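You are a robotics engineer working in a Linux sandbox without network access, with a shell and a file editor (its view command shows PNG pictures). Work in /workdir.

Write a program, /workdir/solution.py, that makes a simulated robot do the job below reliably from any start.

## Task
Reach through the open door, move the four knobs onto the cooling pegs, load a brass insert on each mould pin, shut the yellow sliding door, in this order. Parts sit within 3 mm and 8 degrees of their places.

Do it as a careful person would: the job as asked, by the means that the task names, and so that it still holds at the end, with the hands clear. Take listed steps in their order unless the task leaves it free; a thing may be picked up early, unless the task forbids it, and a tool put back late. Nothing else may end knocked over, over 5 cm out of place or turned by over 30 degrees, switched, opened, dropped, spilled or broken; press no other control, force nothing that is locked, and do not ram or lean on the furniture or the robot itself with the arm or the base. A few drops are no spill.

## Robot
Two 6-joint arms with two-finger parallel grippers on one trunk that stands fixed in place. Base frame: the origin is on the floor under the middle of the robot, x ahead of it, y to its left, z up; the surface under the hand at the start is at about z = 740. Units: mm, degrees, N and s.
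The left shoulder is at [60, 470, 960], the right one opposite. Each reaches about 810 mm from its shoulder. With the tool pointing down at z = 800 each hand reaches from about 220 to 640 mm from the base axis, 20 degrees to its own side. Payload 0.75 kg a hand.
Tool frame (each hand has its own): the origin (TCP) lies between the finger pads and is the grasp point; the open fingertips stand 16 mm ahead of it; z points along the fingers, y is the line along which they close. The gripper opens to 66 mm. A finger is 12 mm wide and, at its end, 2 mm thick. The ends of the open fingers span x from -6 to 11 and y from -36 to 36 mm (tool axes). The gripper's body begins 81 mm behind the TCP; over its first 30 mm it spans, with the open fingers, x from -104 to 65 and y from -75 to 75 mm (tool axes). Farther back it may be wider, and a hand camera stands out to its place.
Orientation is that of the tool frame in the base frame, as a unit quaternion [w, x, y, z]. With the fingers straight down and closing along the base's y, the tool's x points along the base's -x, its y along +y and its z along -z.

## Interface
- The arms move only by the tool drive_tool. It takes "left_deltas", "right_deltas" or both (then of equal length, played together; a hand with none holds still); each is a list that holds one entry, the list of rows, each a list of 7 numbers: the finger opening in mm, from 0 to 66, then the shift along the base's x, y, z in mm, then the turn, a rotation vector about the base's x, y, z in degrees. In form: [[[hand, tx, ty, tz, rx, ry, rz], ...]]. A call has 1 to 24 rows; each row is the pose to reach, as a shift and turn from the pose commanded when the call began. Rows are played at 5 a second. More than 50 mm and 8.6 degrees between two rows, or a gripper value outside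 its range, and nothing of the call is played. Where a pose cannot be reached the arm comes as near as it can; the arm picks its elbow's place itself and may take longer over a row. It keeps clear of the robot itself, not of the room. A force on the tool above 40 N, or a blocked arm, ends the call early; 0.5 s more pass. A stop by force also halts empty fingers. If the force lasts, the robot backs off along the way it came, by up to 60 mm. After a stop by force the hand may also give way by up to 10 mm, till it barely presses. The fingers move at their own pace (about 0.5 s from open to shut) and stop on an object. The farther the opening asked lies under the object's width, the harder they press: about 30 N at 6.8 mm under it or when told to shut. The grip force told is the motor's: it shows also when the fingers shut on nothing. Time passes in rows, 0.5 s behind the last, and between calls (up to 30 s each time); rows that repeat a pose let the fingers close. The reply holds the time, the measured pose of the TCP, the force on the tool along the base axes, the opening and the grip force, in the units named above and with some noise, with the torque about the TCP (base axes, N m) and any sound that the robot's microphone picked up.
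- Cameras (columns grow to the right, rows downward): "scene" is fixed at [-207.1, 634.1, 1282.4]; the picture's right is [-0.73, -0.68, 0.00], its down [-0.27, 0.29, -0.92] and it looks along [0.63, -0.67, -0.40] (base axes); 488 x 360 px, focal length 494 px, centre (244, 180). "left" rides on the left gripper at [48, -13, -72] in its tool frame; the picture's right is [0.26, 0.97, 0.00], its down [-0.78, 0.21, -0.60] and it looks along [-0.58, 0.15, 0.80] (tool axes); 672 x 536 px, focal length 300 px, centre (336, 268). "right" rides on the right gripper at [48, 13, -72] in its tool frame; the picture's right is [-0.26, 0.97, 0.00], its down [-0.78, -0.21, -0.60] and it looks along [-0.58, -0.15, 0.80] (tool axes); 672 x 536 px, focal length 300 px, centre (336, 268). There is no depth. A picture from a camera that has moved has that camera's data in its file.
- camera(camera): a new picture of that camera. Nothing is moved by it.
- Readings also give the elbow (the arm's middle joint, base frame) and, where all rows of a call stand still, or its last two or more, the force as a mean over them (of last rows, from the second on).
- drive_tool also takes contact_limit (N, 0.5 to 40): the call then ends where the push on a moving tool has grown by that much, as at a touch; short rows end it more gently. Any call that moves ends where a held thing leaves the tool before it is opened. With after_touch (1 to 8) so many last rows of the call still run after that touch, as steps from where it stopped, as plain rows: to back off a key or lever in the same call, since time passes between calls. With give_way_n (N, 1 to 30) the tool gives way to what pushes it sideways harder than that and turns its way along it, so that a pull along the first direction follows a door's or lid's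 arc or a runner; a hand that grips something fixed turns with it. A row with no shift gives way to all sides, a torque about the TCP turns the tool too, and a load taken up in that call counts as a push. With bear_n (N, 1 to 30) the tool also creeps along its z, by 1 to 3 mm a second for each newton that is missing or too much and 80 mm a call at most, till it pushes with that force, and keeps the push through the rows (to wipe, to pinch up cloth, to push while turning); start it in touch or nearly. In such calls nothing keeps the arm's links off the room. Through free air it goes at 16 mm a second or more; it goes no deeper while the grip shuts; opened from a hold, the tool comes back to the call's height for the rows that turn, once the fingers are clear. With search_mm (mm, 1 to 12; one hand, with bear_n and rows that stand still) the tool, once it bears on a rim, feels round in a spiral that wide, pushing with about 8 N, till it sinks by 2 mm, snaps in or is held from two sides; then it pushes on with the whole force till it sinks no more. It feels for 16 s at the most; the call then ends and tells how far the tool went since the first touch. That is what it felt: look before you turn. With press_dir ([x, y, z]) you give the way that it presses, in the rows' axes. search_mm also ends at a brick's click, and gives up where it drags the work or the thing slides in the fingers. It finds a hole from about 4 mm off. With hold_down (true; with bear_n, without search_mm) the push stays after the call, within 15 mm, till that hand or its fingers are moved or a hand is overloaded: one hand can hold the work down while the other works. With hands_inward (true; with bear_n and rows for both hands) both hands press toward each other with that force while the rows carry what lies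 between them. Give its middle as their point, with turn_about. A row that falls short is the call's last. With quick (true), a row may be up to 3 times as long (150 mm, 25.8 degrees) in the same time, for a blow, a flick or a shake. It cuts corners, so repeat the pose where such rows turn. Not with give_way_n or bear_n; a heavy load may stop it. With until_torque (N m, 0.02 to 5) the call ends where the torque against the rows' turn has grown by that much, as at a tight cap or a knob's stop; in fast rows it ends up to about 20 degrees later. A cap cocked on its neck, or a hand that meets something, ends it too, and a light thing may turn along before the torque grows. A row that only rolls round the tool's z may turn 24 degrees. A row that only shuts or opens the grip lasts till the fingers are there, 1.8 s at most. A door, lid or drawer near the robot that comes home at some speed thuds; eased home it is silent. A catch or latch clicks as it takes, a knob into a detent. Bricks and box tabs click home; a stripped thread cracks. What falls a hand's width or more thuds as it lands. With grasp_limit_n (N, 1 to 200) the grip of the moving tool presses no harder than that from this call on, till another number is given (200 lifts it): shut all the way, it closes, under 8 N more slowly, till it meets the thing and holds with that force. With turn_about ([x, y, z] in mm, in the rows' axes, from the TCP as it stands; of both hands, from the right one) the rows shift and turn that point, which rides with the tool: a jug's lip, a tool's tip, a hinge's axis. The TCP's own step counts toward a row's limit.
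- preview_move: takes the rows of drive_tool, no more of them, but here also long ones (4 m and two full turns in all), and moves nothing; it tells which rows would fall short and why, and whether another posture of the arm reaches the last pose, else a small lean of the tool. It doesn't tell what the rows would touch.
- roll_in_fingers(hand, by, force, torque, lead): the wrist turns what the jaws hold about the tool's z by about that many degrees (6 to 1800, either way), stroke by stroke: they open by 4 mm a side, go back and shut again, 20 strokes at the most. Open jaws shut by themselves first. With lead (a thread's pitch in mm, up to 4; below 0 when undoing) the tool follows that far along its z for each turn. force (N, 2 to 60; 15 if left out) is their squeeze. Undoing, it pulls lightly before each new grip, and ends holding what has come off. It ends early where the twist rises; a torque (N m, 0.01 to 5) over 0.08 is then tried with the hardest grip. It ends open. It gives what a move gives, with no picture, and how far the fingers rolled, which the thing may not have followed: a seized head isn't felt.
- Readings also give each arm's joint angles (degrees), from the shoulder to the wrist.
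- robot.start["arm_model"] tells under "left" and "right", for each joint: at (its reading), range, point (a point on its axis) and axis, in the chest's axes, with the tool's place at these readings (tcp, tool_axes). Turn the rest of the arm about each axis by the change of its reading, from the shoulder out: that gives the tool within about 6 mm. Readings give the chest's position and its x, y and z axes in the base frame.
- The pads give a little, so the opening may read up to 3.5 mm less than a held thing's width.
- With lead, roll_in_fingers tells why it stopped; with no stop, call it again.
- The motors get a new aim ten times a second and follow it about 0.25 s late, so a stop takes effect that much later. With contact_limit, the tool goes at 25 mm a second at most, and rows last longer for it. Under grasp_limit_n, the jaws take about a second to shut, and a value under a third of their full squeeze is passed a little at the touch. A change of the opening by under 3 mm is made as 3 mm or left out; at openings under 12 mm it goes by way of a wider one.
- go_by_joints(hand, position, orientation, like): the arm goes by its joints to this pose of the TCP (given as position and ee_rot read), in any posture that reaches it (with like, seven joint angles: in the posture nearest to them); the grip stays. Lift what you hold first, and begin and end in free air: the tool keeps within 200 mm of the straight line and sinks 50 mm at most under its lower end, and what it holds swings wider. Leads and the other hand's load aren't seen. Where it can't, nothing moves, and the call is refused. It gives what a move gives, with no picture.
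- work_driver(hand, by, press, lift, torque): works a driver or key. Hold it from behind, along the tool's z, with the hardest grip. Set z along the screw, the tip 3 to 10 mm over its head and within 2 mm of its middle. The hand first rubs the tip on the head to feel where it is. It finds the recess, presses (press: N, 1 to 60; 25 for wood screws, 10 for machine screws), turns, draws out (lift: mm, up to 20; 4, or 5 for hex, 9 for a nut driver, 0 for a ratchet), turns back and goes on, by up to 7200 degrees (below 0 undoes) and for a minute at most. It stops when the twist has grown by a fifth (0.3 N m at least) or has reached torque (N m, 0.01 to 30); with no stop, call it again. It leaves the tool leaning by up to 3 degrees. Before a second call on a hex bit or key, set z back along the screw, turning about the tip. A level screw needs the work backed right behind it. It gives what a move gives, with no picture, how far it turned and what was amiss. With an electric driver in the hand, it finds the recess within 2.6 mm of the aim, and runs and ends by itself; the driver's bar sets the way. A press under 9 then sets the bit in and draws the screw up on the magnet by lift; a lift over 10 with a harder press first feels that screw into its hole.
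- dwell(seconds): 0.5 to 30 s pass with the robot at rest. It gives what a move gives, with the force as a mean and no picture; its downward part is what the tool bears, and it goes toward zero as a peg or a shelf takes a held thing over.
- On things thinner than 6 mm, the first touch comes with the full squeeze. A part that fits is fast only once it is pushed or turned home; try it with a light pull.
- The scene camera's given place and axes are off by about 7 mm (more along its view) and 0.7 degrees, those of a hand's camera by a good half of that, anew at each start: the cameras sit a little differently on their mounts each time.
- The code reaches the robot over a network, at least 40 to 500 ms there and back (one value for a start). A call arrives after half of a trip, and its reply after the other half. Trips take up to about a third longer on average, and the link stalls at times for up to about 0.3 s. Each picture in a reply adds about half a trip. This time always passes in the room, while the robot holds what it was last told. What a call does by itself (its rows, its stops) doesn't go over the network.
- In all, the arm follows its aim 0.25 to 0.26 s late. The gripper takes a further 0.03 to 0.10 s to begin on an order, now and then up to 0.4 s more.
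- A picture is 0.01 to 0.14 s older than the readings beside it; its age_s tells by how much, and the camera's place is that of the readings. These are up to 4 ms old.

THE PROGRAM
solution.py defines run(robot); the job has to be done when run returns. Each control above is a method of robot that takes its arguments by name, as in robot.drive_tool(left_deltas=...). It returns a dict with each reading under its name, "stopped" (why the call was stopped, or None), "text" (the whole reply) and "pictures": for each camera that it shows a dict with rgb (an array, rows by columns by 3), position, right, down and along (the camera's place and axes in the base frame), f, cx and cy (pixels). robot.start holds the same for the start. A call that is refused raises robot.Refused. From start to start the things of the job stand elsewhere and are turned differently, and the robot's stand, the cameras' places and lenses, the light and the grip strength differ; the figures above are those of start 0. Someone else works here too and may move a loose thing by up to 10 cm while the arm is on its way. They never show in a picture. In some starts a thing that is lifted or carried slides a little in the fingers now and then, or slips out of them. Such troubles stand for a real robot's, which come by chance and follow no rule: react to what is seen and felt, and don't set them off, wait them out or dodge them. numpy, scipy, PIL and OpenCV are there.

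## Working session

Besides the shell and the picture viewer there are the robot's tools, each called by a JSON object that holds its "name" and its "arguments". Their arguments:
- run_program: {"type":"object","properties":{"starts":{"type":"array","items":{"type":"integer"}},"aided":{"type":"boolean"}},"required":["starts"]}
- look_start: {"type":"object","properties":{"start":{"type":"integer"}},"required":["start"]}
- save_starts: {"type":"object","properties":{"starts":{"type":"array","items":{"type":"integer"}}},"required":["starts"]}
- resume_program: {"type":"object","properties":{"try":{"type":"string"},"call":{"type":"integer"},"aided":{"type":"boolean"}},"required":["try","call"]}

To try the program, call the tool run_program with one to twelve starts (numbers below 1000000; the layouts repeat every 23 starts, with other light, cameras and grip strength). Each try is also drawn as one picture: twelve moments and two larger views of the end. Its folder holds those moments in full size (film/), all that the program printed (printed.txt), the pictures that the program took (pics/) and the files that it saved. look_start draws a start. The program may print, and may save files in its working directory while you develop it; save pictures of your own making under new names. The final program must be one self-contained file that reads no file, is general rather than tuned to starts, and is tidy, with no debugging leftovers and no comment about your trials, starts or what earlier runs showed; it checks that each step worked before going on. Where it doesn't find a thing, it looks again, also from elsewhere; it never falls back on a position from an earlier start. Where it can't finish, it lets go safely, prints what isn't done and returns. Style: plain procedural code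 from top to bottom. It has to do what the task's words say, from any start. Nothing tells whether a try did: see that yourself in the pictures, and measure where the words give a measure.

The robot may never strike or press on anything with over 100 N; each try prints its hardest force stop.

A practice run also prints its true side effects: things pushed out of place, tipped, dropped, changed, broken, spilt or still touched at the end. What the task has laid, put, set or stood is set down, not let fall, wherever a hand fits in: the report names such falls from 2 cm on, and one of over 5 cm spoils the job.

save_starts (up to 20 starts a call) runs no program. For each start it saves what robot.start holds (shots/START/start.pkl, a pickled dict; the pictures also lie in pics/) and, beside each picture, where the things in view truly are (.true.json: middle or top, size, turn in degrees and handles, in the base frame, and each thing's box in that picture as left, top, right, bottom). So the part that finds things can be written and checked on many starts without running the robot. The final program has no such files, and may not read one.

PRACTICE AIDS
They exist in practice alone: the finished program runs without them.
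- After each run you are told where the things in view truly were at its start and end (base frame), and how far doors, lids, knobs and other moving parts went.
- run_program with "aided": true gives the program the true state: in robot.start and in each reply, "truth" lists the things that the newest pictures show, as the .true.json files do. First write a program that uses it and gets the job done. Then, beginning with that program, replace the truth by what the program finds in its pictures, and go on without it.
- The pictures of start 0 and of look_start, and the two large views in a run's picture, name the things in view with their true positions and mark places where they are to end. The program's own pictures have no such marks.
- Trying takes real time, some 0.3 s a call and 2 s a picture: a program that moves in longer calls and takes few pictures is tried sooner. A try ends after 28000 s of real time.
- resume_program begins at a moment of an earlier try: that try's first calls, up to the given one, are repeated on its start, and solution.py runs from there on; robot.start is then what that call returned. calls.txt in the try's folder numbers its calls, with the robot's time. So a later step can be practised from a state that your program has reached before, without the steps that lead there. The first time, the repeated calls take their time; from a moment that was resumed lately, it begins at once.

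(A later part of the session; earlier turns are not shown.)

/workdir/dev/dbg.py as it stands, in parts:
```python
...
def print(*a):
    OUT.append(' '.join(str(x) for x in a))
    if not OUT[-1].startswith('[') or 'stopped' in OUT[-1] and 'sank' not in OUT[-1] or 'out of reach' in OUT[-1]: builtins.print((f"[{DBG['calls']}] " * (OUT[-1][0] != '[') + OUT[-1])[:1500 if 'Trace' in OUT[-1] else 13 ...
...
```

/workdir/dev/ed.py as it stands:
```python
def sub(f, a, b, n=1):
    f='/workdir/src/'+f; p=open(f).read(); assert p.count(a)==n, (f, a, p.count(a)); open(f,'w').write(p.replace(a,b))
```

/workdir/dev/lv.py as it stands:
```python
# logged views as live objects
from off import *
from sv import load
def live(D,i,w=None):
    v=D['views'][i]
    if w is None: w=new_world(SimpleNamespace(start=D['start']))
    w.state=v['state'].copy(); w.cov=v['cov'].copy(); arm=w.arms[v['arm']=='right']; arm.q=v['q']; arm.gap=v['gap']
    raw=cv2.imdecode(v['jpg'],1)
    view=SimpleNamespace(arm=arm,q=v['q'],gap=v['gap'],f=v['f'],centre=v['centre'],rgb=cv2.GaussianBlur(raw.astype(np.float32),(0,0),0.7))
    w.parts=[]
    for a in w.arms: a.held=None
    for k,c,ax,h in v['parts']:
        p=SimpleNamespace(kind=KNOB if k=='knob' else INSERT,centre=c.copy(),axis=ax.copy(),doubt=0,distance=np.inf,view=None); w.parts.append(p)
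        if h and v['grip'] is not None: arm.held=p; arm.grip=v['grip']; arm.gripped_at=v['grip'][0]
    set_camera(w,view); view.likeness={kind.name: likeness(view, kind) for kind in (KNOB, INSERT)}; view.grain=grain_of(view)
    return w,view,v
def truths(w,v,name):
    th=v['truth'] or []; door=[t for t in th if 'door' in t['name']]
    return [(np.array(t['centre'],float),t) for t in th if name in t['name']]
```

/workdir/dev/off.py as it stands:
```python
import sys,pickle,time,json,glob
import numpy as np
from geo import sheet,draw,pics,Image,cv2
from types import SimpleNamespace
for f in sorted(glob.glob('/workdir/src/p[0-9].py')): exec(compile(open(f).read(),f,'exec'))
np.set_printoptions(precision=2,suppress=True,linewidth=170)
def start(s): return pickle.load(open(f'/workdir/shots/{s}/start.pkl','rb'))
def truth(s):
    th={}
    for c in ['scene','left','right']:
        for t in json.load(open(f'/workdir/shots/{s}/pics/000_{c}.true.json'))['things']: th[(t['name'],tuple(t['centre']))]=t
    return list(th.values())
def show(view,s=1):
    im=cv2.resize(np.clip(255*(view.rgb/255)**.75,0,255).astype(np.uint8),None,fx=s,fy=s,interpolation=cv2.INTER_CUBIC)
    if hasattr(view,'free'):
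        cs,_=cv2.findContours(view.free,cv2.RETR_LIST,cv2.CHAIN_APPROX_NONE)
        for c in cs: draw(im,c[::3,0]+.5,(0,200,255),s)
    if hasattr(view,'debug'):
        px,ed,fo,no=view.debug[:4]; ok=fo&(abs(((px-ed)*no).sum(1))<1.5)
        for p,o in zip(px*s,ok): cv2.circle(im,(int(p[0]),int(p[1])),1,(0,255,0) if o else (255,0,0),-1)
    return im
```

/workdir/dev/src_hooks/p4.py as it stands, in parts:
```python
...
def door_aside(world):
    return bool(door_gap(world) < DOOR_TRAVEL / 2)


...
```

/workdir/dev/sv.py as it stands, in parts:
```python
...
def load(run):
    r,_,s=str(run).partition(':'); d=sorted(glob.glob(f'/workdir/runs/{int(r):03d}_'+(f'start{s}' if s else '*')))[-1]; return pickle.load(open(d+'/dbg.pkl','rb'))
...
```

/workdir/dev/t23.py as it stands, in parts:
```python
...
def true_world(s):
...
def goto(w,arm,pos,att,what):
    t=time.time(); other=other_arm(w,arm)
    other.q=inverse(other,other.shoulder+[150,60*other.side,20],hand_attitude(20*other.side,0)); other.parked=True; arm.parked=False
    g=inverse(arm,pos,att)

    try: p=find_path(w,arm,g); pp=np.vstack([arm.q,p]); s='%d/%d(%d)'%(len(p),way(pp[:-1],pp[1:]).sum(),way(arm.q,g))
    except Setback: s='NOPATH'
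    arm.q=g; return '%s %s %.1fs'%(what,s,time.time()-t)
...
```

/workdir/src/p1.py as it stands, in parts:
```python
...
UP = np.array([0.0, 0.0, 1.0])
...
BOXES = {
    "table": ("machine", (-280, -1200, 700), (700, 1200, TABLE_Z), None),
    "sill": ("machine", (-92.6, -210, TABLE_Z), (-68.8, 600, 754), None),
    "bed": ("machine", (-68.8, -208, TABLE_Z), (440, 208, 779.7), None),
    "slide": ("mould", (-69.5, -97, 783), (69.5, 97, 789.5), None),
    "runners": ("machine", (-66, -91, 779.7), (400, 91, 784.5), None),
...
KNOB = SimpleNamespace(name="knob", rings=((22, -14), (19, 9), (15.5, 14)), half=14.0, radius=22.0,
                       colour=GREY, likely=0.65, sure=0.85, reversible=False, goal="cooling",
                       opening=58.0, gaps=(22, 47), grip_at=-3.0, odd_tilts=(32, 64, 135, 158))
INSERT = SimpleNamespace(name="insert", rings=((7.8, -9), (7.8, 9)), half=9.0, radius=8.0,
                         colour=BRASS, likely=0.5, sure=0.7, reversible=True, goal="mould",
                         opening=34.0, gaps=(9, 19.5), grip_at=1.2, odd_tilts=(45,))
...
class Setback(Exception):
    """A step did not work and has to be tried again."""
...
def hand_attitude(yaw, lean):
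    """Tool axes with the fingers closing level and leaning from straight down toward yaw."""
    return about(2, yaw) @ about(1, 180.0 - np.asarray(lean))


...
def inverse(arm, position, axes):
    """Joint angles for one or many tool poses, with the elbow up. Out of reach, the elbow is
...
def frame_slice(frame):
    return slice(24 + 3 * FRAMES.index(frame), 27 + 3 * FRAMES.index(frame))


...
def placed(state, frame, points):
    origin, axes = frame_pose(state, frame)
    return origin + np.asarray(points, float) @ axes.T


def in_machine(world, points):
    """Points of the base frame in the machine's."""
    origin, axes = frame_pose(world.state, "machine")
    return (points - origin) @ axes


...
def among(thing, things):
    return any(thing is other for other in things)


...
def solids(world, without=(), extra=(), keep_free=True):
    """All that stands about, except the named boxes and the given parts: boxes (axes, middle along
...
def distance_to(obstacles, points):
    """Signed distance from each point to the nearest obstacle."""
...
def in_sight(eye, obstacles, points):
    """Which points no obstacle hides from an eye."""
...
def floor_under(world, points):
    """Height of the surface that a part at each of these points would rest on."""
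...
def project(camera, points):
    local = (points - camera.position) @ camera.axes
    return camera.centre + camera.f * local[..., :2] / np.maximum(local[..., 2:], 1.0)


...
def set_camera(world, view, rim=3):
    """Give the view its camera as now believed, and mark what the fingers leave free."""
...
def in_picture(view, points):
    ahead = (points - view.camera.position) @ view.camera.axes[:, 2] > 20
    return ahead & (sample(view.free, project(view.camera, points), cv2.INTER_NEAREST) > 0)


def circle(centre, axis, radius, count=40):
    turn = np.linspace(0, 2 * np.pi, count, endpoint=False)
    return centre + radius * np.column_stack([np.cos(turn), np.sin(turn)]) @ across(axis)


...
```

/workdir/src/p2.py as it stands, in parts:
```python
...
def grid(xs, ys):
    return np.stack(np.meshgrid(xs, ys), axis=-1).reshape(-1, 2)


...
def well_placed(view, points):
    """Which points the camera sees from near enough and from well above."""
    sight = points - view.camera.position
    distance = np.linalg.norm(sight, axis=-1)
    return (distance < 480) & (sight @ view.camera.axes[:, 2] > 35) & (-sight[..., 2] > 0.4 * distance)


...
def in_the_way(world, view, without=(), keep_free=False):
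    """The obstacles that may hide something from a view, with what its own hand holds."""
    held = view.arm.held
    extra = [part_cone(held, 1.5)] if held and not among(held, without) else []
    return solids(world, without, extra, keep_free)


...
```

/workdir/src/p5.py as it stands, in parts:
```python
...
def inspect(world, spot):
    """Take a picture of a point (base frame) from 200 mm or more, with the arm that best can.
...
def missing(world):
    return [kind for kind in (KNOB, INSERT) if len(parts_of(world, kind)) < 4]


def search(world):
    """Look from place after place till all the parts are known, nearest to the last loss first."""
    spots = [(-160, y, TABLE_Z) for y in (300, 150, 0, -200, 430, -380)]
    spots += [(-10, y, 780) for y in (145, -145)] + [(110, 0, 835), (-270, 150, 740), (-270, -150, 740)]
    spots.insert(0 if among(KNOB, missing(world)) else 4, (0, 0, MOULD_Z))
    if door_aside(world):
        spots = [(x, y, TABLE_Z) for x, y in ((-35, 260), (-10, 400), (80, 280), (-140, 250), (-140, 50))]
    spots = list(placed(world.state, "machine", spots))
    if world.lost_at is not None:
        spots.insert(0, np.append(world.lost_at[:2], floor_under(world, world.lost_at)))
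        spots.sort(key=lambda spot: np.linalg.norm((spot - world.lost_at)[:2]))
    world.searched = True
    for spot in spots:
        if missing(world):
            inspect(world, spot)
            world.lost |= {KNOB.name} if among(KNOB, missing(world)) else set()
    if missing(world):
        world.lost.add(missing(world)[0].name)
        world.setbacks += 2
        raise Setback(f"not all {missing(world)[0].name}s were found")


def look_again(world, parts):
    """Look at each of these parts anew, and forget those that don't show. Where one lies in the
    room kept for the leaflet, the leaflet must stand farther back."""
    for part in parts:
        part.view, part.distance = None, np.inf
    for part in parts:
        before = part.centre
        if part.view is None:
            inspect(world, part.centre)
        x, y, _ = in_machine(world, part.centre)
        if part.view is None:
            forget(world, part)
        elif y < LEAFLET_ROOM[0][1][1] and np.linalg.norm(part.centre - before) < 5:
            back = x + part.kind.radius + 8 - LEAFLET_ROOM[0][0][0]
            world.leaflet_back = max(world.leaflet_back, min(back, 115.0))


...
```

{"name": "run_program", "arguments": {"starts": [131,132,133,134,135,136,137,138,139,140,141,142], "aided": true}}

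```text
start 131: the program ran to its end; ended at 1921 s after 758 calls; force stops 0; side effects: none; picture: runs/034_start131/film.png
truly, at the start (base frame, mm): fluted knob middle [456.0, -39.0, 849.0], turned -82.0 degrees; brass insert middle [264.0, -23.0, 749.0], turned -116.0 degrees; fluted knob middle [433.0, -103.0, 849.0], turned -90.0 degrees; brass insert middle [313.0, 257.0, 749.0], turned -23.0 degrees; fluted knob middle [517.0, -16.0, 849.0], turned -90.0 degrees; brass insert middle [367.0, 96.0, 749.0], turned 130.0 degrees; fluted knob middle [517.0, -103.0, 849.0], turned -90.0 degrees; brass insert middle [266.0, 260.0, 749.0], turned -12.0 degrees; yellow sliding door middle [394.0, 323.0, 1003.0], slid to 395.0 (shut 0.0, open 395.0)
truly, at the end (base frame, mm): fluted knob middle [282.0, -215.0, 766.0], turned -63.0 degrees; brass insert middle [517.0, -104.0, 844.0], turned -164.0 degrees; fluted knob middle [282.0, -145.0, 766.0], turned -81.0 degrees; brass insert middle [433.0, -16.0, 844.0], turned -116.0 degrees; fluted knob middle [282.0, -285.0, 766.0], turned 129.0 degrees; brass insert middle [517.0, -17.0, 844.0], turned 153.0 degrees; fluted knob middle [282.0, -355.0, 766.0], turned -127.0 degrees; brass insert middle [433.0, -103.0, 844.0], turned -169.0 degrees; yellow sliding door middle [394.0, -72.0, 1003.0], slid to -0.0 (shut 0.0, open 395.0); leaflet middle [617.0, -517.0, 873.0], turned -93.0 degrees
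truly, parts that move: yellow sliding door slides from 0 (shut) to 395 (open) mm: 395 at the start, -0 to 395 on the way, -0 at the end
[61] practice drop in row 2 of 22
[62] Setback: the knob slipped out of the fingers.
[107] Setback: not all knobs were found.
[180] Setback: the knob has turned in the fingers.
[244] Setback: not all knobs were found.
[311] Setback: not all knobs were found.
[351] Setback: not all knobs were found.
[671] practice drop in row 3 of 8
[672] Setback: the insert slipped out of the fingers.
[758] Done.
[758] real 1229 cpu 459

start 132: the program ran to its end; ended at 1595 s after 674 calls; force stops 0; side effects: none; picture: runs/034_start132/film.png
truly, at the start (base frame, mm): fluted knob middle [458.0, 8.0, 849.0], turned -90.0 degrees; brass insert middle [398.0, 130.0, 763.0], turned -13.0 degrees; fluted knob middle [433.0, -54.0, 849.0], turned -90.0 degrees; fluted knob middle [517.0, 33.0, 849.0], turned -90.0 degrees; brass insert middle [301.0, -32.0, 747.0], turned -6.0 degrees; fluted knob middle [517.0, -54.0, 849.0], turned -90.0 degrees; brass insert middle [350.0, -60.0, 749.0], turned -87.0 degrees; yellow sliding door middle [394.0, 373.0, 1003.0], slid to 395.0 (shut 0.0, open 395.0); leaflet middle [526.0, -446.0, 873.0], turned -90.0 degrees
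truly, at the end (base frame, mm): fluted knob middle [282.0, -95.0, 766.0], turned -102.0 degrees; brass insert middle [517.0, -54.0, 844.0], turned 0.0 degrees; fluted knob middle [282.0, -165.0, 766.0], turned -132.0 degrees; brass insert middle [517.0, 34.0, 844.0], turned 95.0 degrees; fluted knob middle [282.0, -235.0, 766.0], turned 138.0 degrees; fluted knob middle [282.0, -305.0, 766.0], turned -139.0 degrees; yellow sliding door middle [394.0, -22.0, 1003.0], slid to -0.0 (shut 0.0, open 395.0); leaflet middle [526.0, -446.0, 873.0], turned -90.0 degrees
truly, parts that move: yellow sliding door slides from 0 (shut) to 395 (open) mm: 395 at the start, -0 to 395 on the way, -0 at the end
[58] Setback: not all inserts were found.
[114] practice drop in row 4 of 10
[115] Setback: the knob slipped out of the fingers.
[157] Setback: not all inserts were found.
[311] practice drop in row 1 of 7
[312] Setback: the insert slipped out of the fingers.
[354] Setback: not all inserts were found.
[407] Setback: the insert has turned in the fingers.
[674] Done.
[674] real 787 cpu 127

start 133: the program ran to its end; ended at 830 s after 470 calls; force stops 0; side effects: none; picture: runs/034_start133/film.png
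truly, at the start (base frame, mm): fluted knob middle [453.0, 13.0, 849.0], turned -94.0 degrees; brass insert middle [343.0, 298.0, 749.0], turned -112.0 degrees; fluted knob middle [433.0, -54.0, 849.0], turned -90.0 degrees; brass insert middle [355.0, 153.0, 749.0], turned 61.0 degrees; fluted knob middle [517.0, 33.0, 849.0], turned -90.0 degrees; brass insert middle [394.0, 92.0, 763.0], turned -86.0 degrees; fluted knob middle [517.0, -54.0, 849.0], turned -90.0 degrees; brass insert middle [316.0, 80.0, 749.0], turned -105.0 degrees; yellow sliding door middle [394.0, 373.0, 1003.0], slid to 395.0 (shut 0.0, open 395.0); leaflet middle [499.0, -493.0, 873.0], turned -79.0 degrees
truly, at the end (base frame, mm): fluted knob middle [282.0, -95.0, 766.0], turned -112.0 degrees; fluted knob middle [282.0, -165.0, 766.0], turned -87.0 degrees; brass insert middle [517.0, -54.0, 844.0], turned 21.0 degrees; fluted knob middle [282.0, -235.0, 766.0], turned 140.0 degrees; fluted knob middle [282.0, -305.0, 766.0], turned 49.0 degrees; yellow sliding door middle [394.0, -22.0, 1003.0], slid to -0.0 (shut 0.0, open 395.0); leaflet middle [499.0, -493.0, 873.0], turned -79.0 degrees
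truly, parts that move: yellow sliding door slides from 0 (shut) to 395 (open) mm: 395 at the start, -0 to 395 on the way, -0 at the end
[63] practice drop in row 6 of 12
[64] Setback: the knob slipped out of the fingers.
[150] Setback: the knob does not show where it was.
[153] Setback: the knob lies otherwise than it seemed.
[378] practice drop in row 1 of 9
[379] Setback: the insert slipped out of the fingers.
[470] Done.
[470] real 522 cpu 77

start 134: the program ran to its end; ended at 791 s after 391 calls; force stops 0; side effects: none; picture: runs/034_start134/film.png
truly, at the start (base frame, mm): fluted knob middle [439.0, 59.0, 849.0], turned -93.0 degrees; brass insert middle [311.0, 199.0, 749.0], turned -159.0 degrees; fluted knob middle [433.0, -4.0, 849.0], turned -90.0 degrees; brass insert middle [293.0, 290.0, 761.0], turned -151.0 degrees; fluted knob middle [517.0, 83.0, 849.0], turned -90.0 degrees; brass insert middle [336.0, -35.0, 749.0], turned -112.0 degrees; fluted knob middle [517.0, -4.0, 849.0], turned -90.0 degrees; brass insert middle [321.0, 18.0, 749.0], turned 92.0 degrees; yellow sliding door middle [394.0, 423.0, 1003.0], slid to 395.0 (shut 0.0, open 395.0); leaflet middle [395.0, -432.0, 873.0], turned -101.0 degrees
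truly, at the end (base frame, mm): fluted knob middle [282.0, -115.0, 766.0], turned -79.0 degrees; fluted knob middle [282.0, -185.0, 766.0], turned -161.0 degrees; brass insert middle [517.0, -3.0, 844.0], turned 105.0 degrees; fluted knob middle [282.0, -45.0, 766.0], turned -130.0 degrees; fluted knob middle [282.0, -255.0, 766.0], turned -158.0 degrees; brass insert middle [517.0, 83.0, 844.0], turned -175.0 degrees; yellow sliding door middle [394.0, 28.0, 1003.0], slid to -0.0 (shut 0.0, open 395.0); leaflet middle [395.0, -432.0, 873.0], turned -101.0 degrees; sample cap middle [335.0, -740.0, 753.0], turned -90.0 degrees
truly, parts that move: yellow sliding door slides from 0 (shut) to 395 (open) mm: 395 at the start, -0 to 395 on the way, -0 at the end
[13] Setback: the knob does not show where it was.
[218] practice drop in row 5 of 13
[219] Setback: the insert slipped out of the fingers.
[391] Done.
[391] real 442 cpu 59

start 135: the program ran to its end; ended at 952 s after 551 calls; force stops 0; side effects: none; picture: runs/034_start135/film.png
truly, at the start (base frame, mm): fluted knob middle [509.0, -72.0, 849.0], turned -83.0 degrees; brass insert middle [410.0, 149.0, 749.0], turned 167.0 degrees; fluted knob middle [483.0, -154.0, 849.0], turned -90.0 degrees; brass insert middle [333.0, 20.0, 761.0], turned -138.0 degrees; fluted knob middle [567.0, -67.0, 849.0], turned -90.0 degrees; brass insert middle [292.0, 203.0, 749.0], turned 127.0 degrees; fluted knob middle [567.0, -154.0, 849.0], turned -90.0 degrees; brass insert middle [447.0, 25.0, 763.0], turned -63.0 degrees; yellow sliding door middle [444.0, 273.0, 1003.0], slid to 395.0 (shut 0.0, open 395.0)
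truly, at the end (base frame, mm): fluted knob middle [332.0, -265.0, 766.0], turned -118.0 degrees; brass insert middle [483.0, -67.0, 844.0], turned 166.0 degrees; fluted knob middle [332.0, -195.0, 766.0], turned -81.0 degrees; brass insert middle [567.0, -154.0, 844.0], turned -176.0 degrees; fluted knob middle [332.0, -405.0, 766.0], turned 169.0 degrees; fluted knob middle [332.0, -335.0, 766.0], turned 35.0 degrees; brass insert middle [483.0, -154.0, 844.0], turned -83.0 degrees; yellow sliding door middle [444.0, -122.0, 1003.0], slid to -0.0 (shut 0.0, open 395.0)
truly, parts that move: yellow sliding door slides from 0 (shut) to 395 (open) mm: 395 at the start, -0 to 395 on the way, -0 at the end
[55] practice drop in row 2 of 10
[56] Setback: the knob slipped out of the fingers.
[122] Setback: the knob does not go down.
[181]    stopped in row 8 (right hand): the held thing left the tool; the commanded pose is now the measured one
[181] Setback: the knob slipped out of the fingers.
[324] Setback: the insert lies otherwise than it seemed.
[551] Done.
[551] real 573 cpu 80

start 136: the program ran to its end; ended at 1415 s after 656 calls; force stops 0; side effects: none; picture: runs/034_start136/film.png
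truly, at the start (base frame, mm): fluted knob middle [452.0, 15.0, 849.0], turned -89.0 degrees; brass insert middle [284.0, 321.0, 749.0], turned 73.0 degrees; fluted knob middle [433.0, -54.0, 849.0], turned -90.0 degrees; fluted knob middle [517.0, 33.0, 849.0], turned -90.0 degrees; brass insert middle [330.0, 296.0, 749.0], turned 18.0 degrees; fluted knob middle [517.0, -54.0, 849.0], turned -90.0 degrees; brass insert middle [357.0, -76.0, 749.0], turned 84.0 degrees; yellow sliding door middle [394.0, 373.0, 1003.0], slid to 395.0 (shut 0.0, open 395.0); leaflet middle [435.0, -473.0, 873.0], turned -98.0 degrees
truly, at the end (base frame, mm): fluted knob middle [282.0, -95.0, 766.0], turned -109.0 degrees; fluted knob middle [282.0, -305.0, 766.0], turned 179.0 degrees; brass insert middle [517.0, -54.0, 844.0], turned -22.0 degrees; fluted knob middle [282.0, -165.0, 766.0], turned -175.0 degrees; fluted knob middle [282.0, -235.0, 766.0], turned -149.0 degrees; yellow sliding door middle [394.0, -22.0, 1003.0], slid to -0.0 (shut 0.0, open 395.0); leaflet middle [435.0, -473.0, 873.0], turned -98.0 degrees
truly, parts that move: yellow sliding door slides from 0 (shut) to 395 (open) mm: 395 at the start, -0 to 395 on the way, -0 at the end
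[58] Setback: not all inserts were found.
[185]    stopped in row 8 (left hand): the held thing left the tool; the commanded pose is now the measured one
[185] Setback: the knob slipped out of the fingers.
[231] Setback: not all inserts were found.
[288] Setback: the insert does not show where it was.
[329] Setback: not all inserts were found.
[377] practice drop in row 4 of 13
[378] Setback: the insert slipped out of the fingers.
[422] Setback: not all inserts were found.
[656] Done.
[656] real 710 cpu 113

start 137: the program ran to its end; ended at 700 s after 356 calls; force stops 0; side effects: none; picture: runs/034_start137/film.png
truly, at the start (base frame, mm): fluted knob middle [455.0, 110.0, 849.0], turned -78.0 degrees; brass insert middle [354.0, 375.0, 749.0], turned 13.0 degrees; fluted knob middle [433.0, 47.0, 849.0], turned -90.0 degrees; brass insert middle [387.0, 187.0, 763.0], turned -45.0 degrees; fluted knob middle [517.0, 134.0, 849.0], turned -90.0 degrees; brass insert middle [276.0, 409.0, 749.0], turned -69.0 degrees; fluted knob middle [517.0, 47.0, 849.0], turned -90.0 degrees; brass insert middle [394.0, 78.0, 763.0], turned -52.0 degrees; yellow sliding door middle [394.0, 473.0, 1003.0], slid to 395.0 (shut 0.0, open 395.0); leaflet middle [496.0, -392.0, 873.0], turned -78.0 degrees
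truly, at the end (base frame, mm): fluted knob middle [282.0, 5.0, 766.0], turned -138.0 degrees; brass insert middle [517.0, 47.0, 844.0], turned -6.0 degrees; fluted knob middle [282.0, -205.0, 766.0], turned -161.0 degrees; brass insert middle [433.0, 47.0, 844.0], turned -94.0 degrees; fluted knob middle [282.0, -65.0, 766.0], turned -129.0 degrees; brass insert middle [517.0, 134.0, 844.0], turned 30.0 degrees; fluted knob middle [282.0, -135.0, 766.0], turned -120.0 degrees; brass insert middle [433.0, 134.0, 844.0], turned -5.0 degrees; yellow sliding door middle [394.0, 78.0, 1003.0], slid to -0.0 (shut 0.0, open 395.0); leaflet middle [496.0, -392.0, 873.0], turned -78.0 degrees; sample cap middle [335.0, -690.0, 753.0], turned -90.0 degrees
truly, parts that move: yellow sliding door slides from 0 (shut) to 395 (open) mm: 395 at the start, -0 to 395 on the way, -0 at the end
[356] Done.
[356] real 392 cpu 50

start 138: the program ran to its end; ended at 850 s after 468 calls; force stops 0; side effects: none; picture: runs/034_start138/film.png
truly, at the start (base frame, mm): fluted knob middle [456.0, 11.0, 849.0], turned -88.0 degrees; brass insert middle [387.0, 54.0, 763.0], turned 32.0 degrees; fluted knob middle [433.0, -54.0, 849.0], turned -90.0 degrees; brass insert middle [278.0, 313.0, 749.0], turned 17.0 degrees; fluted knob middle [517.0, 33.0, 849.0], turned -90.0 degrees; brass insert middle [363.0, 145.0, 747.0], turned -91.0 degrees; fluted knob middle [517.0, -54.0, 849.0], turned -90.0 degrees; brass insert middle [268.0, -87.0, 761.0], turned -102.0 degrees; yellow sliding door middle [394.0, 373.0, 1003.0], slid to 395.0 (shut 0.0, open 395.0)
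truly, at the end (base frame, mm): fluted knob middle [282.0, -95.0, 766.0], turned -108.0 degrees; fluted knob middle [282.0, -235.0, 766.0], turned 179.0 degrees; fluted knob middle [282.0, -305.0, 766.0], turned 171.0 degrees; fluted knob middle [282.0, -165.0, 766.0], turned -131.0 degrees; brass insert middle [517.0, -54.0, 844.0], turned -177.0 degrees; yellow sliding door middle [394.0, -22.0, 1003.0], slid to -0.0 (shut 0.0, open 395.0); leaflet middle [496.0, -494.0, 873.0], turned -96.0 degrees
truly, parts that move: yellow sliding door slides from 0 (shut) to 395 (open) mm: 395 at the start, -0 to 395 on the way, -0 at the end
[127] practice drop in row 6 of 14
[128] Setback: the knob slipped out of the fingers.
[246] Setback: the picture does not match the machine.
[333] practice drop in row 2 of 11
[334] Setback: the insert slipped out of the fingers.
[468] Done.
[468] real 553 cpu 92

start 139: the program ran to its end; ended at 1344 s after 583 calls; force stops 0; side effects: ip insert on the floor; picture: runs/034_start139/film.png
truly, at the start (base frame, mm): fluted knob middle [433.0, 134.0, 849.0], turned -90.0 degrees; brass insert middle [319.0, 289.0, 749.0], turned 60.0 degrees; fluted knob middle [439.0, 72.0, 849.0], turned -88.0 degrees; brass insert middle [282.0, 216.0, 761.0], turned -149.0 degrees; fluted knob middle [517.0, 134.0, 849.0], turned -90.0 degrees; brass insert middle [350.0, 374.0, 749.0], turned 70.0 degrees; fluted knob middle [517.0, 47.0, 849.0], turned -90.0 degrees; brass insert middle [271.0, 307.0, 761.0], turned 175.0 degrees; yellow sliding door middle [394.0, 473.0, 1003.0], slid to 395.0 (shut 0.0, open 395.0); leaflet middle [531.0, -366.0, 873.0], turned -79.0 degrees
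truly, at the end (base frame, mm): fluted knob middle [282.0, 5.0, 766.0], turned -109.0 degrees; brass insert middle [517.0, 47.0, 844.0], turned 23.0 degrees; fluted knob middle [282.0, -205.0, 766.0], turned 179.0 degrees; brass insert middle [433.0, 134.0, 844.0], turned -143.0 degrees; fluted knob middle [282.0, -65.0, 766.0], turned -121.0 degrees; fluted knob middle [282.0, -135.0, 766.0], turned -121.0 degrees; yellow sliding door middle [394.0, 471.0, 1003.0], slid to 392.8 (shut 0.0, open 395.0); leaflet middle [531.0, -366.0, 873.0], turned -79.0 degrees; sample cap middle [335.0, -690.0, 753.0], turned -90.0 degrees
truly, parts that move: yellow sliding door slides from 0 (shut) to 395 (open) mm: 395 at the start, 27.8 to 395 on the way, 392.8 at the end
[101]    stopped in row 8 (left hand): the held thing left the tool; the commanded pose is now the measured one
[101] Setback: the knob slipped out of the fingers.
[235] practice drop in row 3 of 10
[236] Setback: the insert slipped out of the fingers.
[280] Setback: not all inserts were found.
[397] Setback: not all inserts were found.
[468] Setback: not all inserts were found.
[516] Setback: not all inserts were found.
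[580] Setback: not all inserts were found.
[581] Giving up: not all inserts are on their pins.
[583] Not done: the inserts are not all on the mould pins; the door is not shut.
[583] real 642 cpu 97

start 140: the program ran to its end; ended at 805 s after 401 calls; force stops 0; side effects: none; picture: runs/034_start140/film.png
truly, at the start (base frame, mm): fluted knob middle [433.0, 83.0, 849.0], turned -90.0 degrees; brass insert middle [315.0, 331.0, 749.0], turned 151.0 degrees; fluted knob middle [433.0, -4.0, 849.0], turned -90.0 degrees; brass insert middle [368.0, 327.0, 749.0], turned -56.0 degrees; fluted knob middle [517.0, 83.0, 849.0], turned -90.0 degrees; brass insert middle [394.0, 125.0, 763.0], turned -15.0 degrees; fluted knob middle [497.0, 19.0, 849.0], turned -93.0 degrees; brass insert middle [358.0, 244.0, 747.0], turned 89.0 degrees; yellow sliding door middle [394.0, 423.0, 1003.0], slid to 395.0 (shut 0.0, open 395.0)
truly, at the end (base frame, mm): fluted knob middle [282.0, -45.0, 766.0], turned -110.0 degrees; brass insert middle [517.0, 84.0, 844.0], turned 86.0 degrees; fluted knob middle [282.0, -255.0, 766.0], turned -170.0 degrees; fluted knob middle [282.0, -115.0, 766.0], turned -131.0 degrees; fluted knob middle [282.0, -185.0, 766.0], turned 175.0 degrees; brass insert middle [517.0, -4.0, 844.0], turned -131.0 degrees; yellow sliding door middle [394.0, 28.0, 1003.0], slid to -0.0 (shut 0.0, open 395.0); leaflet middle [588.0, -421.0, 873.0], turned -106.0 degrees; sample cap middle [335.0, -740.0, 753.0], turned -90.0 degrees
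truly, parts that move: yellow sliding door slides from 0 (shut) to 395 (open) mm: 395 at the start, -0 to 395 on the way, -0 at the end
[130] practice drop in row 2 of 7
[131] Setback: the knob slipped out of the fingers.
[401] Done.
[401] real 521 cpu 87

start 141: the program ran to its end; ended at 979 s after 494 calls; force stops 0; side effects: none; picture: runs/034_start141/film.png
truly, at the start (base frame, mm): fluted knob middle [446.0, -89.0, 849.0], turned -95.0 degrees; brass insert middle [374.0, 75.0, 749.0], turned 127.0 degrees; fluted knob middle [433.0, -153.0, 849.0], turned -90.0 degrees; brass insert middle [276.0, -130.0, 749.0], turned -120.0 degrees; fluted knob middle [517.0, -66.0, 849.0], turned -90.0 degrees; brass insert middle [326.0, 4.0, 749.0], turned -116.0 degrees; fluted knob middle [517.0, -153.0, 849.0], turned -90.0 degrees; brass insert middle [327.0, 87.0, 749.0], turned 121.0 degrees; yellow sliding door middle [394.0, 273.0, 1003.0], slid to 395.0 (shut 0.0, open 395.0)
truly, at the end (base frame, mm): fluted knob middle [282.0, -195.0, 766.0], turned -115.0 degrees; brass insert middle [433.0, -66.0, 844.0], turned 84.0 degrees; fluted knob middle [282.0, -265.0, 766.0], turned -91.0 degrees; brass insert middle [433.0, -153.0, 844.0], turned -158.0 degrees; fluted knob middle [282.0, -405.0, 766.0], turned 27.0 degrees; fluted knob middle [283.0, -335.0, 766.0], turned 179.0 degrees; brass insert middle [517.0, -66.0, 844.0], turned 30.0 degrees; yellow sliding door middle [394.0, -122.0, 1003.0], slid to -0.0 (shut 0.0, open 395.0); leaflet middle [494.0, -571.0, 873.0], turned -83.0 degrees
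truly, parts that move: yellow sliding door slides from 0 (shut) to 395 (open) mm: 395 at the start, -0 to 395 on the way, -0 at the end
[139] practice drop in row 3 of 10
[140] Setback: the knob slipped out of the fingers.
[256] Setback: the knob has turned in the fingers.
[330] practice drop in row 3 of 8
[331] Setback: the insert slipped out of the fingers.
[494] Done.
[494] real 543 cpu 76

start 142: the program ran to its end; ended at 562 s after 346 calls; force stops 0; side effects: none; picture: runs/034_start142/film.png
truly, at the start (base frame, mm): fluted knob middle [509.0, -71.0, 849.0], turned -94.0 degrees; brass insert middle [406.0, 36.0, 749.0], turned 45.0 degrees; fluted knob middle [483.0, -154.0, 849.0], turned -90.0 degrees; brass insert middle [388.0, -146.0, 749.0], turned 57.0 degrees; fluted knob middle [567.0, -67.0, 849.0], turned -90.0 degrees; brass insert middle [308.0, 83.0, 761.0], turned -49.0 degrees; fluted knob middle [567.0, -154.0, 849.0], turned -90.0 degrees; brass insert middle [305.0, 216.0, 749.0], turned -94.0 degrees; yellow sliding door middle [444.0, 273.0, 1003.0], slid to 395.0 (shut 0.0, open 395.0)
truly, at the end (base frame, mm): fluted knob middle [332.0, -335.0, 766.0], turned -169.0 degrees; brass insert middle [567.0, -67.0, 844.0], turned 59.0 degrees; fluted knob middle [332.0, -195.0, 766.0], turned -80.0 degrees; brass insert middle [483.0, -154.0, 844.0], turned 64.0 degrees; fluted knob middle [332.0, -405.0, 766.0], turned 179.0 degrees; brass insert middle [567.0, -154.0, 844.0], turned -82.0 degrees; fluted knob middle [332.0, -265.0, 766.0], turned -8.0 degrees; brass insert middle [483.0, -66.0, 844.0], turned 135.0 degrees; yellow sliding door middle [444.0, -122.0, 1003.0], slid to -0.0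 (shut 0.0, open 395.0); leaflet middle [582.0, -578.0, 873.0], turned -101.0 degrees
truly, parts that move: yellow sliding door slides from 0 (shut) to 395 (open) mm: 395 at the start, 0 to 395 on the way, -0 at the end
[87] practice drop in row 1 of 7
[88] Setback: the knob slipped out of the fingers.
[130] Setback: the knob lies otherwise than it seemed.
[346] Done.
[346] real 359 cpu 46
```

```bash
cd /workdir/dev && python3 verify.py 034 | cut -c1-200; grep -n "Setback\|job\|door \|search\|look again\|Giving\|practice" ../runs/034_start131/log.txt | cut -c1-150 | head -32; python3 - <<'E'
from sv import *
D=load('34:131')
last=None
for i,v in enumerate(D['views']):
    k=[(t['centre'],t.get('tilt')) for t in v['truth'] or [] if 'knob' in t['name'] and abs(t['centre'][2]-766)>.5 and abs(t['centre'][2]-849)>.5 and t['centre'][2]<850]
    if 60<v['call']<420 and k and k!=last and v['grip'] is None: print(i,v['call'],v['arm'],k); last=k
E
```

```text
034_start131  insert 0.3/0 0.2/0 0.8/0 1.0/0 knob 0.4/0 0.4/0 0.4/0 0.4/0 F [(22, 749), (21, 366), (20, 750), (19, 364)] leant 0 thud 0
034_start132  insert 0.8/0 0.2/0 0.3/0 0.2/0 knob 0.4/0 0.4/0 0.4/0 0.4/0 F [(19, 587), (15, 589), (15, 585), (15, 288)] leant 0 thud 1
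034_start133  insert 0.8/0 0.2/0 0.8/0 0.2/0 knob 0.4/0 0.4/0 0.4/0 0.4/0 F [(14, 311), (13, 458), (13, 455), (13, 454)] leant 0 thud 0
034_start134  insert 0.3/0 1.0/0 0.8/0 0.2/0 knob 0.4/0 0.4/0 0.4/0 0.4/0 F [(20, 379), (17, 86), (17, 52), (14, 378)] leant 0 thud 0
034_start135  insert 0.3/0 0.2/0 0.3/0 0.2/0 knob 0.4/0 0.4/0 0.4/0 0.4/0 F [(27, 539), (27, 538), (25, 540), (25, 533)] leant 0 thud 0
034_start136  insert 0.8/0 0.2/0 0.8/0 0.2/0 knob 0.4/0 0.4/0 0.4/0 0.4/0 F [(23, 567), (22, 644), (19, 643), (19, 569)] leant 0 thud 0
034_start137  insert 0.8/0 1.0/0 0.8/0 1.0/0 knob 0.4/0 0.4/0 0.4/0 0.4/0 F [(19, 115), (15, 45), (14, 129), (13, 152)] leant 0 thud 0
034_start138  insert 0.3/0 0.2/0 0.3/0 0.2/0 knob 0.4/0 0.4/0 0.4/0 0.4/0 F [(18, 455), (15, 358), (15, 188), (14, 189)] leant 0 thud 1
034_start139  insert 0.8/0 1.0/0 0.8/0 NONE knob 0.4/0 0.4/0 0.4/0 0.4/0 F [(29, 414), (26, 533), (24, 416), (24, 71)] leant 0 thud 4
034_start140  insert 0.8/0 0.2/0 0.8/0 1.0/0 knob 0.4/0 0.4/0 0.4/0 0.4/0 F [(17, 390), (12, 387), (12, 386), (12, 385)] leant 0 thud 0
034_start141  insert 0.8/0 1.0/0 0.8/0 1.0/0 knob 0.4/0 0.4/0 1.1/0 0.4/0 F [(22, 486), (22, 483), (21, 482), (20, 487)] leant 0 thud 0
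034_start142  insert 0.3/0 0.2/0 0.8/0 0.2/0 knob 0.4/0 0.4/0 0.4/0 0.4/0 F [(22, 337), (22, 335), (22, 334), (22, 333)] leant 0 thud 0
5:[6] search ['insert']
7:[11] job 0.7 right knob [ 442.6 -102.8  849. ] [ 0. -0.  1.] ('cooling', (-193.0, -85.0, 752.0)) [ 0.1  0.1 -1. ]
22:[47] job 2.1 right knob [ 524.8 -102.7  849.1] [-0.  0.  1.] ('cooling', (-193.0, -225.0, 752.0)) [ 0.3  0.2 -0.9]
32:practice drop in row 2 of 22
33:Setback: the knob slipped out of the fingers.
34:[64] search ['knob']
48:Setback: not all knobs were found.
49:[108] job 3.8 right knob [463.3 -38.1 849. ] [-0. -0.  1.] ('cooling', (-193.0, -155.0, 752.0)) [ 0.2  0.  -1. ]
64:[144] job 3.8 right knob [524.3 -15.8 849.2] [-0.  0.  1.] ('cooling', (-193.0, -225.0, 752.0)) [ 0.4  0.3 -0.9]
78:Setback: the knob has turned in the fingers.
85:[203] door right [ 0.8  0.5 -0.3] 364.4 394.4
91:[228] door seen True 28.3
92:[228] search ['knob']
98:Setback: not all knobs were found.
99:[245] door right [ 0.8  0.4 -0.5] 361.7 28.3
105:[271] door seen True 390.6
106:[271] search ['knob']
119:Setback: not all knobs were found.
120:[312] door right [ 0.7  0.4 -0.6] 359.9 389.9
126:[336] door seen True 29.5
127:[336] search ['knob']
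133:Setback: not all knobs were found.
134:[352] door left [ 0.8 -0.4 -0.5] 360.3 29.7
140:[375] door seen True 388.9
141:[375] search ['knob']
151:[409] job 33.2 left knob [ 428. -129.  849.] [ 0. -0. -1.] None [ 0.3 -0.6 -0.8]
166:[443] job 31.0 left knob [351.7  39.2 760.1] [ 0.9  0.5 -0.1] None [ 0.1 -0.2 -1. ]
181:[478] job 22.2 right knob [353.8  -6.5 760. ] [-0.9  0.5 -0.1] ('machine', (-130.0, -50, 740.0)) [ 0.7 -0.4 -0.6]
196:[513] job 4.9 right knob [ 349.7 -108.2  754. ] [0. 0. 1.] ('cooling', (-193.0, -295.0, 752.0)) [ 0. -0. -1.]
212:[550] job 1.1 right insert [269.3 -22.4 749. ] [ 0. -0.  1.] ('mould', (42.2, -43.6, 835.0)) [ 0.   0.3 -1. ]
227:[584] job 2.9 left insert [320.2 258.  749. ] [-0. -0.  1.] ('mould', (-42.2, 43.6, 835.0)) [ 0.4  0.2 -0.9]
242:[615] job 5.0 left insert [272.7 260.6 749.1] [-0. -0.  1.] ('mould', (-42.2, -43.6, 835.0)) [ 0.   0.6 -0.8]
```

```bash
cd /workdir/dev && cat > t83.py <<'E'
import sys
from lv import *
D=load(sys.argv[1]); tgt=np.array(eval(sys.argv[2]),float); a,b=map(int,sys.argv[3:5])
for i,v in enumerate(D['views']):
    if not a<=v['call']<=b: continue
    w,view,_=live(D,i)
    if not (well_placed(view,tgt) and in_picture(view,tgt)): continue
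    f=[(np.round(c),np.round(ax,1).tolist(),round(sc,2),round(sh,2)) for wh,k,g,c,ax,sc,sh,_ in v['fits'] if np.linalg.norm(c-tgt)<30]
    print(i,v['call'],v['arm'],'d %.0f'%np.linalg.norm(view.camera.position-tgt),project(view.camera,tgt).round(),f[:3],[(t['centre'],t.get('tilt')) for t in v['truth'] or [] if np.linalg.norm(t['centre']-tgt)<30])
E
python3 t83.py 34:131 428,-129,849 62 412 | cut -c1-260
```

```text
28 113 right d 136 [  6. 108.] [(array([ 443., -105.,  849.]), [-0.0, -0.0, 1.0], np.float64(0.36), np.float64(1.0)), (array([ 419., -117.,  854.]), [-0.3, 0.2, -0.9], np.float64(0.68), np.float64(0.33)), (array([ 438., -137.,  855.]), [0.9, -0.5, -0.1], np.fl
30 124 right d 138 [ 6. 88.] [(array([ 426., -121.,  849.]), [0.0, 0.0, 1.0], np.float64(0.27), np.float64(0.4)), (array([ 429., -130.,  856.]), [0.7, -0.3, -0.7], np.float64(0.48), np.float64(0.33)), (array([ 425., -121.,  849.]), [0.0, 0.0, 1.0], np.float64(
46 224 right d 257 [304.  21.] [] [([423.0, -129.0, 849.0], 180)]
53 251 right d 254 [348.  76.] [] [([423.0, -129.0, 849.0], 180)]
69 332 right d 268 [323.  66.] [] [([423.0, -129.0, 849.0], 180)]
70 336 right d 274 [449. 232.] [] [([423.0, -129.0, 849.0], 180)]
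76 354 left d 230 [519.  82.] [] [([423.0, -129.0, 849.0], 180)]
87 409 right d 159 [295. 280.] [(array([ 426., -123.,  849.]), [-0.0, -0.0, 1.0], np.float64(0.57), np.float64(1.0)), (array([ 437., -104.,  849.]), [-0.0, 0.0, 1.0], np.float64(0.15), np.float64(0.7)), (array([ 449., -111.,  849.]), [-0.0, 0.0, 1.0], np.float
```

```bash
cd /workdir/dev && python3 - <<'E'
from lv import *
D=load('34:131'); tgt=np.array([428,-129,849.])
for i,v in enumerate(D['views']):
    if 62<=v['call']<=108 or 272<=v['call']<=311:
        w,view,_=live(D,i); s=tgt-view.camera.position
        print(i,v['call'],v['arm'],view.camera.position.round(),view.camera.axes[:,2],project(view.camera,tgt).round(),in_picture(view,tgt),'steep %.2f'%(-s[2]/np.linalg.norm(s)))
E
```

```text
15 68 right [ 267. -247.  948.] [ 0.3  0.7 -0.6] [189. 337.] False steep 0.44
16 71 right [ 274. -232.  931.] [ 0.6 -0.4 -0.7] [800. 218.] False steep 0.41
17 73 right [ 163. -238.  934.] [ 0.6  0.3 -0.7] [315. 423.] True steep 0.28
18 75 right [ 246. -109.  914.] [ 0.7  0.4 -0.6] [145. 349.] False steep 0.33
19 77 right [ 440. -122.  956.] [ 0.3 -0.8 -0.5] [ 222. -175.] False steep 0.99
20 79 right [ 411. -105. 1016.] [ 0.7  0.4 -0.6] [ 194. -120.] False steep 0.98
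21 83 right [ 267. -429.  931.] [ 0.7 -0.2 -0.7] [1139.  233.] False steep 0.23
22 87 right [265.  17. 911.] [ 0.5  0.6 -0.6] [-1718.    15.] False steep 0.27
23 93 left [184. 144. 937.] [ 0.3 -0.7 -0.7] [443. 450.] True steep 0.23
24 98 right [476. -88. 989.] [ 0.9  0.2 -0.4] [-1388. -4386.] False steep 0.91
25 100 right [398. -12. 939.] [ 0.6  0.7 -0.4] [-33883. -28208.] False steep 0.60
26 105 left [232. 222. 928.] [ 0.8  0.2 -0.6] [-454.  194.] False steep 0.19
27 107 left [242. 320. 931.] [ 0.7  0.4 -0.5] [-139613.  -47851.] False steep 0.17
56 274 right [ 427. -127. 1016.] [ 0.5  0.6 -0.6] [ 273. -176.] False steep 1.00
57 279 left [234. 222. 927.] [ 0.8  0.2 -0.5] [-454.  196.] False steep 0.19
58 282 left [230. 106. 926.] [ 0.8 -0.1 -0.6] [ 72. 325.] False steep 0.24
59 284 left [262.   8. 924.] [ 0.5 -0.6 -0.6] [378. 353.] True steep 0.33
60 289 right [ 335. -315.  932.] [-0.2  0.7 -0.7] [ 75. 367.] False steep 0.37
61 293 left [233. 353. 927.] [ 0.8  0.2 -0.6] [-897.  131.] False steep 0.15
62 296 right [ 265. -427.  930.] [ 0.7 -0.2 -0.7] [1138.  238.] False steep 0.23
63 300 right [436. -25. 932.] [ 0.3  0.9 -0.4] [-13684. -33195.] False steep 0.62
64 303 right [ 441. -123.  960.] [ 0.3 -0.8 -0.5] [ 233. -198.] False steep 0.99
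65 305 right [478. -89. 996.] [ 0.9  0.2 -0.4] [ -934. -3205.] False steep 0.92
66 308 right [190.  36. 934.] [ 0.3  0.7 -0.7] [-6738. -1699.] False steep 0.28
67 311 right [ 173. -254.  937.] [ 0.5  0.5 -0.7] [221. 418.] True steep 0.30
```

```bash
cd /workdir/dev && cp -r ../src src_before_cover && python3 - <<'E'
from ed import sub
p=open('/workdir/src/p5.py').read()
a=p.index('def search(world):'); b=p.index('def look_again(')
new='''def places_to_search(world):
    """Points just above the table, the bed and the mould, and how likely a missing part is to be at
    each: most of all near where it was lost, or else where such parts belong."""
    spots = np.pad(grid(range(-260, 160, 30), range(-420, 481, 30)), ((0, 0), (0, 1)))
    x, y, _ = spots.T
    front = x < BOXES["door"][1][0]
    spots = spots[front | ((y > BOXES["bed"][2][1]) == door_aside(world))]
    places = placed(world.state, "machine", spots)
    places[:, 2] = floor_under(world, places) + 12
    places = places[distance_to(solids(world, [*world.parts, "pins"], keep_free=False), places) > 3]
    usual = (-20, 290, 0) if door_aside(world) else (0, 0, 0) if among(KNOB, missing(world)) else (-170, 220, 0)
    focus = placed(world.state, "machine", usual) if world.lost_at is None else world.lost_at
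    return places, 1 / (100 ** 2 + np.square(places - focus)[:, :2].sum(1))


def shown_well(world, view, places):
    """At which of these places a part could hardly be overlooked in a view."""
    eye = view.camera.position
    whole = in_picture(view, places + circle(np.zeros(3), view.camera.axes[:, 2], 14.0, 4)[:, None]).all(0)
    return (whole & well_placed(view, places) & (np.linalg.norm(places - eye, axis=1) < 330)
            & in_sight(eye, in_the_way(world, view, ("pins",)), places))


def search(world):
    """Look where a missing part is most likely to be and no picture has shown yet, and so on till
    all the parts are known."""
    places, chances = places_to_search(world)
    apart = np.linalg.norm(places[:, None] - places, axis=-1)
    world.searched = True
    for _ in range(24):
        if not missing(world) or not chances.any():
            break
        best = np.argmax(np.exp(-(apart / 45) ** 2) @ chances * (chances > 0))
        view = inspect(world, places[best] - 12 * UP)
        chances[apart[best] < 45] = 0
        if view:
            chances[shown_well(world, view, places)] = 0
        world.lost |= {KNOB.name} if among(KNOB, missing(world)) else set()
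    if missing(world):
        world.lost.add(missing(world)[0].name)
        world.setbacks += 2
        raise Setback(f"not all {missing(world)[0].name}s were found")


'''
open('/workdir/src/p5.py','w').write(p[:a]+new+p[b:])
E
cat > t84.py <<'E'
from t23 import *
import off, t23
G=search.__globals__
def sim(s,aside,lost=None,old=None):
    w=true_world(s); w.parts=[p for p in w.parts if p.kind is KNOB]+[p for p in w.parts if p.kind is INSERT][:3]
    if aside: w.state[frame_slice('door').start+1]=-365
    for a in w.arms: a.q=inverse(a,a.shoulder+[150,60*a.side,20],hand_attitude(20*a.side,0)); a.parked=True
    if lost is not None: w.lost_at=placed(w.state,'machine',lost)
    views=[]; tr=[]
    def travel(world,arm,pos,att,o):
        r=goto(world,arm,pos,att,''); tr.append(arm.name[0]+('!' if 'NOPATH' in r else ''))
    def look(world,arm):
        v=SimpleNamespace(arm=arm,q=arm.q,gap=66.,f=300.,centre=np.array([336.,268.]),rgb=np.zeros((536,672,3),np.float32)); set_camera(world,v); views.append(v); return v
    G['travel'],G['look']=travel,look
    t=time.time()
    try: (old or search)(w)
    except Setback: pass
    places,_=places_to_search(w); seen=np.array([shown_well(w,v,places) for v in views]); first=np.where(seen.any(0),seen.argmax(0),-1)
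    loc=np.rint(in_machine(w,places)).astype(int); d={(x,y):k for (x,y,_),k in zip(loc,first)}
    print('==',s,aside,lost,len(views),''.join(tr),'%.0fs'%(time.time()-t),'cover %.2f'%seen.any(0).mean())
    return [''.join(' ' if (x,y) not in d else '.' if d[x,y]<0 else '0123456789abcdefghijklmnop'[d[x,y]] for y in range(480,-421,-30)) for x in range(130,-261,-30)]
src=open('src_before_cover/p5.py').read(); exec(src[src.index('def search'):src.index('def look_again')].replace('def search','def old_search'),G)
for s in (16,22):
    M=[sim(s,0),sim(s,0,(0,-40,850)),sim(s,1),sim(s,0,None,G['old_search'])]
    for r in zip(*M): print(' | '.join(r))
E
python3 t84.py
```

```text
== 16 0 None 20 llllrrrrrllrrrrlrrrr 4s cover 0.90
== 16 0 (0, -40, 850) 20 rrrrrrrlllrrrlrrllll 3s cover 0.91
== 16 1 None 16 lllll!lllrllrrlrr 4s cover 1.00
== 16 0 None 12 lllrrlrrrrlr 1s cover 0.78
          7777744444eii ....... |           7666600000000 ....... | 666000440                       |           9977444444449 .......
          7777i44cc44c5 ....... |           6667000300000 ....... | 666000140                       |           777994499444. .......
          774acccccc455 ....... |           6633333330000 ....... | 110000000                       |           774.......448 .......
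          744a..4..g45g ....... |           6237..0..0001 bbbbbb. | 111000000                       |           1112..4..4488 3.66666
          a00a44444g556 hhhhhhh |           6237300000111 bbbbbbb | 111100000                       |           111144444.888 3336666
          400f4.444g556 bbhhhhh |           30370.0014111 bbbbbbb | 111110000                       |           11114.44..828 3333666
          0000445..5556 bbhhhdd |           3037002..2111 5bbbbbb | 211111000                       |           111144....228 3333366
          0000055555556bbbbhhdd |           99444222222111111bbbb | 211111100                       |           10012222222283333.666
222910000008003555556666bbb.ddd | gggggggdd99f845222223111111cccb | 2221111100033333378888fbbbbbbbf | 00000000000.0122222222233366666
22211000000011335566666bbbbdddd | ggggggddd99222222253351111cccc. | 52222111100003333778888fbbbbbbb | 0000000000001111111222333366666
2222111000001133366666bbbbddddd | ggggddddd92222225535555cc1cccee | 5222222111111733333388888cbbbbb | 0000000000111111112b..333333333
22222111000000 006666bbbbdddddd | gggdddddd99ff2 88555558cccceeee | 55522222917777 73333338888cbbbb | 500000..aaa111 1122bbbb33333333
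99222211113000000366bbbbdddddjj | giiddhhd999df98888555cccceeeeee | 555552222227777aa83888cc88eeebb | 5........aaaaaaaa2222bbb333333.
9999222111333006666dbbbddddjjjj | iiidhhhd99dddj985555ccceeeeeee. | dd5555522222277a888888ccc8eeeee | ..........aaaaaa.b22222...3....
== 22 0 None 20 lllllllllllllrlrllrr 3s cover 0.91
== 22 0 (0, -40, 850) 19 llllllllrlllrllrlrr 2s cover 0.92
== 22 1 None 17 llllllll!lllllrrlr 5s cover 0.99
== 22 0 None 12 llllllrlllll 3s cover 0.80
          e444558ce8888 ....... |           7000000000449 ....... | 338000360                       |           9444444448899 .......
          44455b55ee888 ....... |           7700500024099 ....... | 338000160                       |           .444994499888 .......
          4445bbbbbb888 .ddd... |           b305552222009 888.... | 330000000                       |           1111......388 .......
          4445..5..h888 .dddd.. |           5225..0..4004 88888hh | 331000000                       |           1111..4...338 ..66666
          440355558h888 dddddd. |           2225200004000 88888hh | 331100000                       |           111144444.328 .3.6666
          40005.c5ehbb8 dddddd. |           22252.2004000 8888cch | 333110000                       |           1111...44.322 .336666
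          2000b55..h337 dddddf. |           2225213..4000 8888c88 | 13.111000                       |           01122.....222 3333666
          0003097333337dddddddd |           aa5641111111118888888 | 111111100                       |           011222112222233333366
111121000000000033333377ddddddd | g.eeddddaaaa5666111112688888888 | 11111111000022444777777cegcdddd | 5550000000011211112222223333366
1111111000000000333333777fddddd | ggeeeddddaa555525111666c8888888 | 11111122200004447777777cccccddd | 5550000000111111122222333333366
61111111000001333333333777fdddd | eeeeeeddddaaaa6666111666cccc88f | 212222222222444777777777ccccddd | 0000000011111112222bbb333366666
61111111100019 33377777777fffii | eeeeeeeddddaaa 66661111cccccfff | 9522222244444a 7777aacccccccddd | 00000001111aaa a222bbbb333bb..6
66662111110000933377777jffffiii | eeeeegggddd.aaa.666c1111ccfffff | 9552555544444aaa777eeccccccccgg | 00000....aaaaaaaa222bbbb333b...
66666a22222000093337777ifffiii. | eggggggggddddaaaa666ccccfffffii | 999bb55555444444f777e.cccccccg. | ...0......aaaaaa..2222bbb3333..
```

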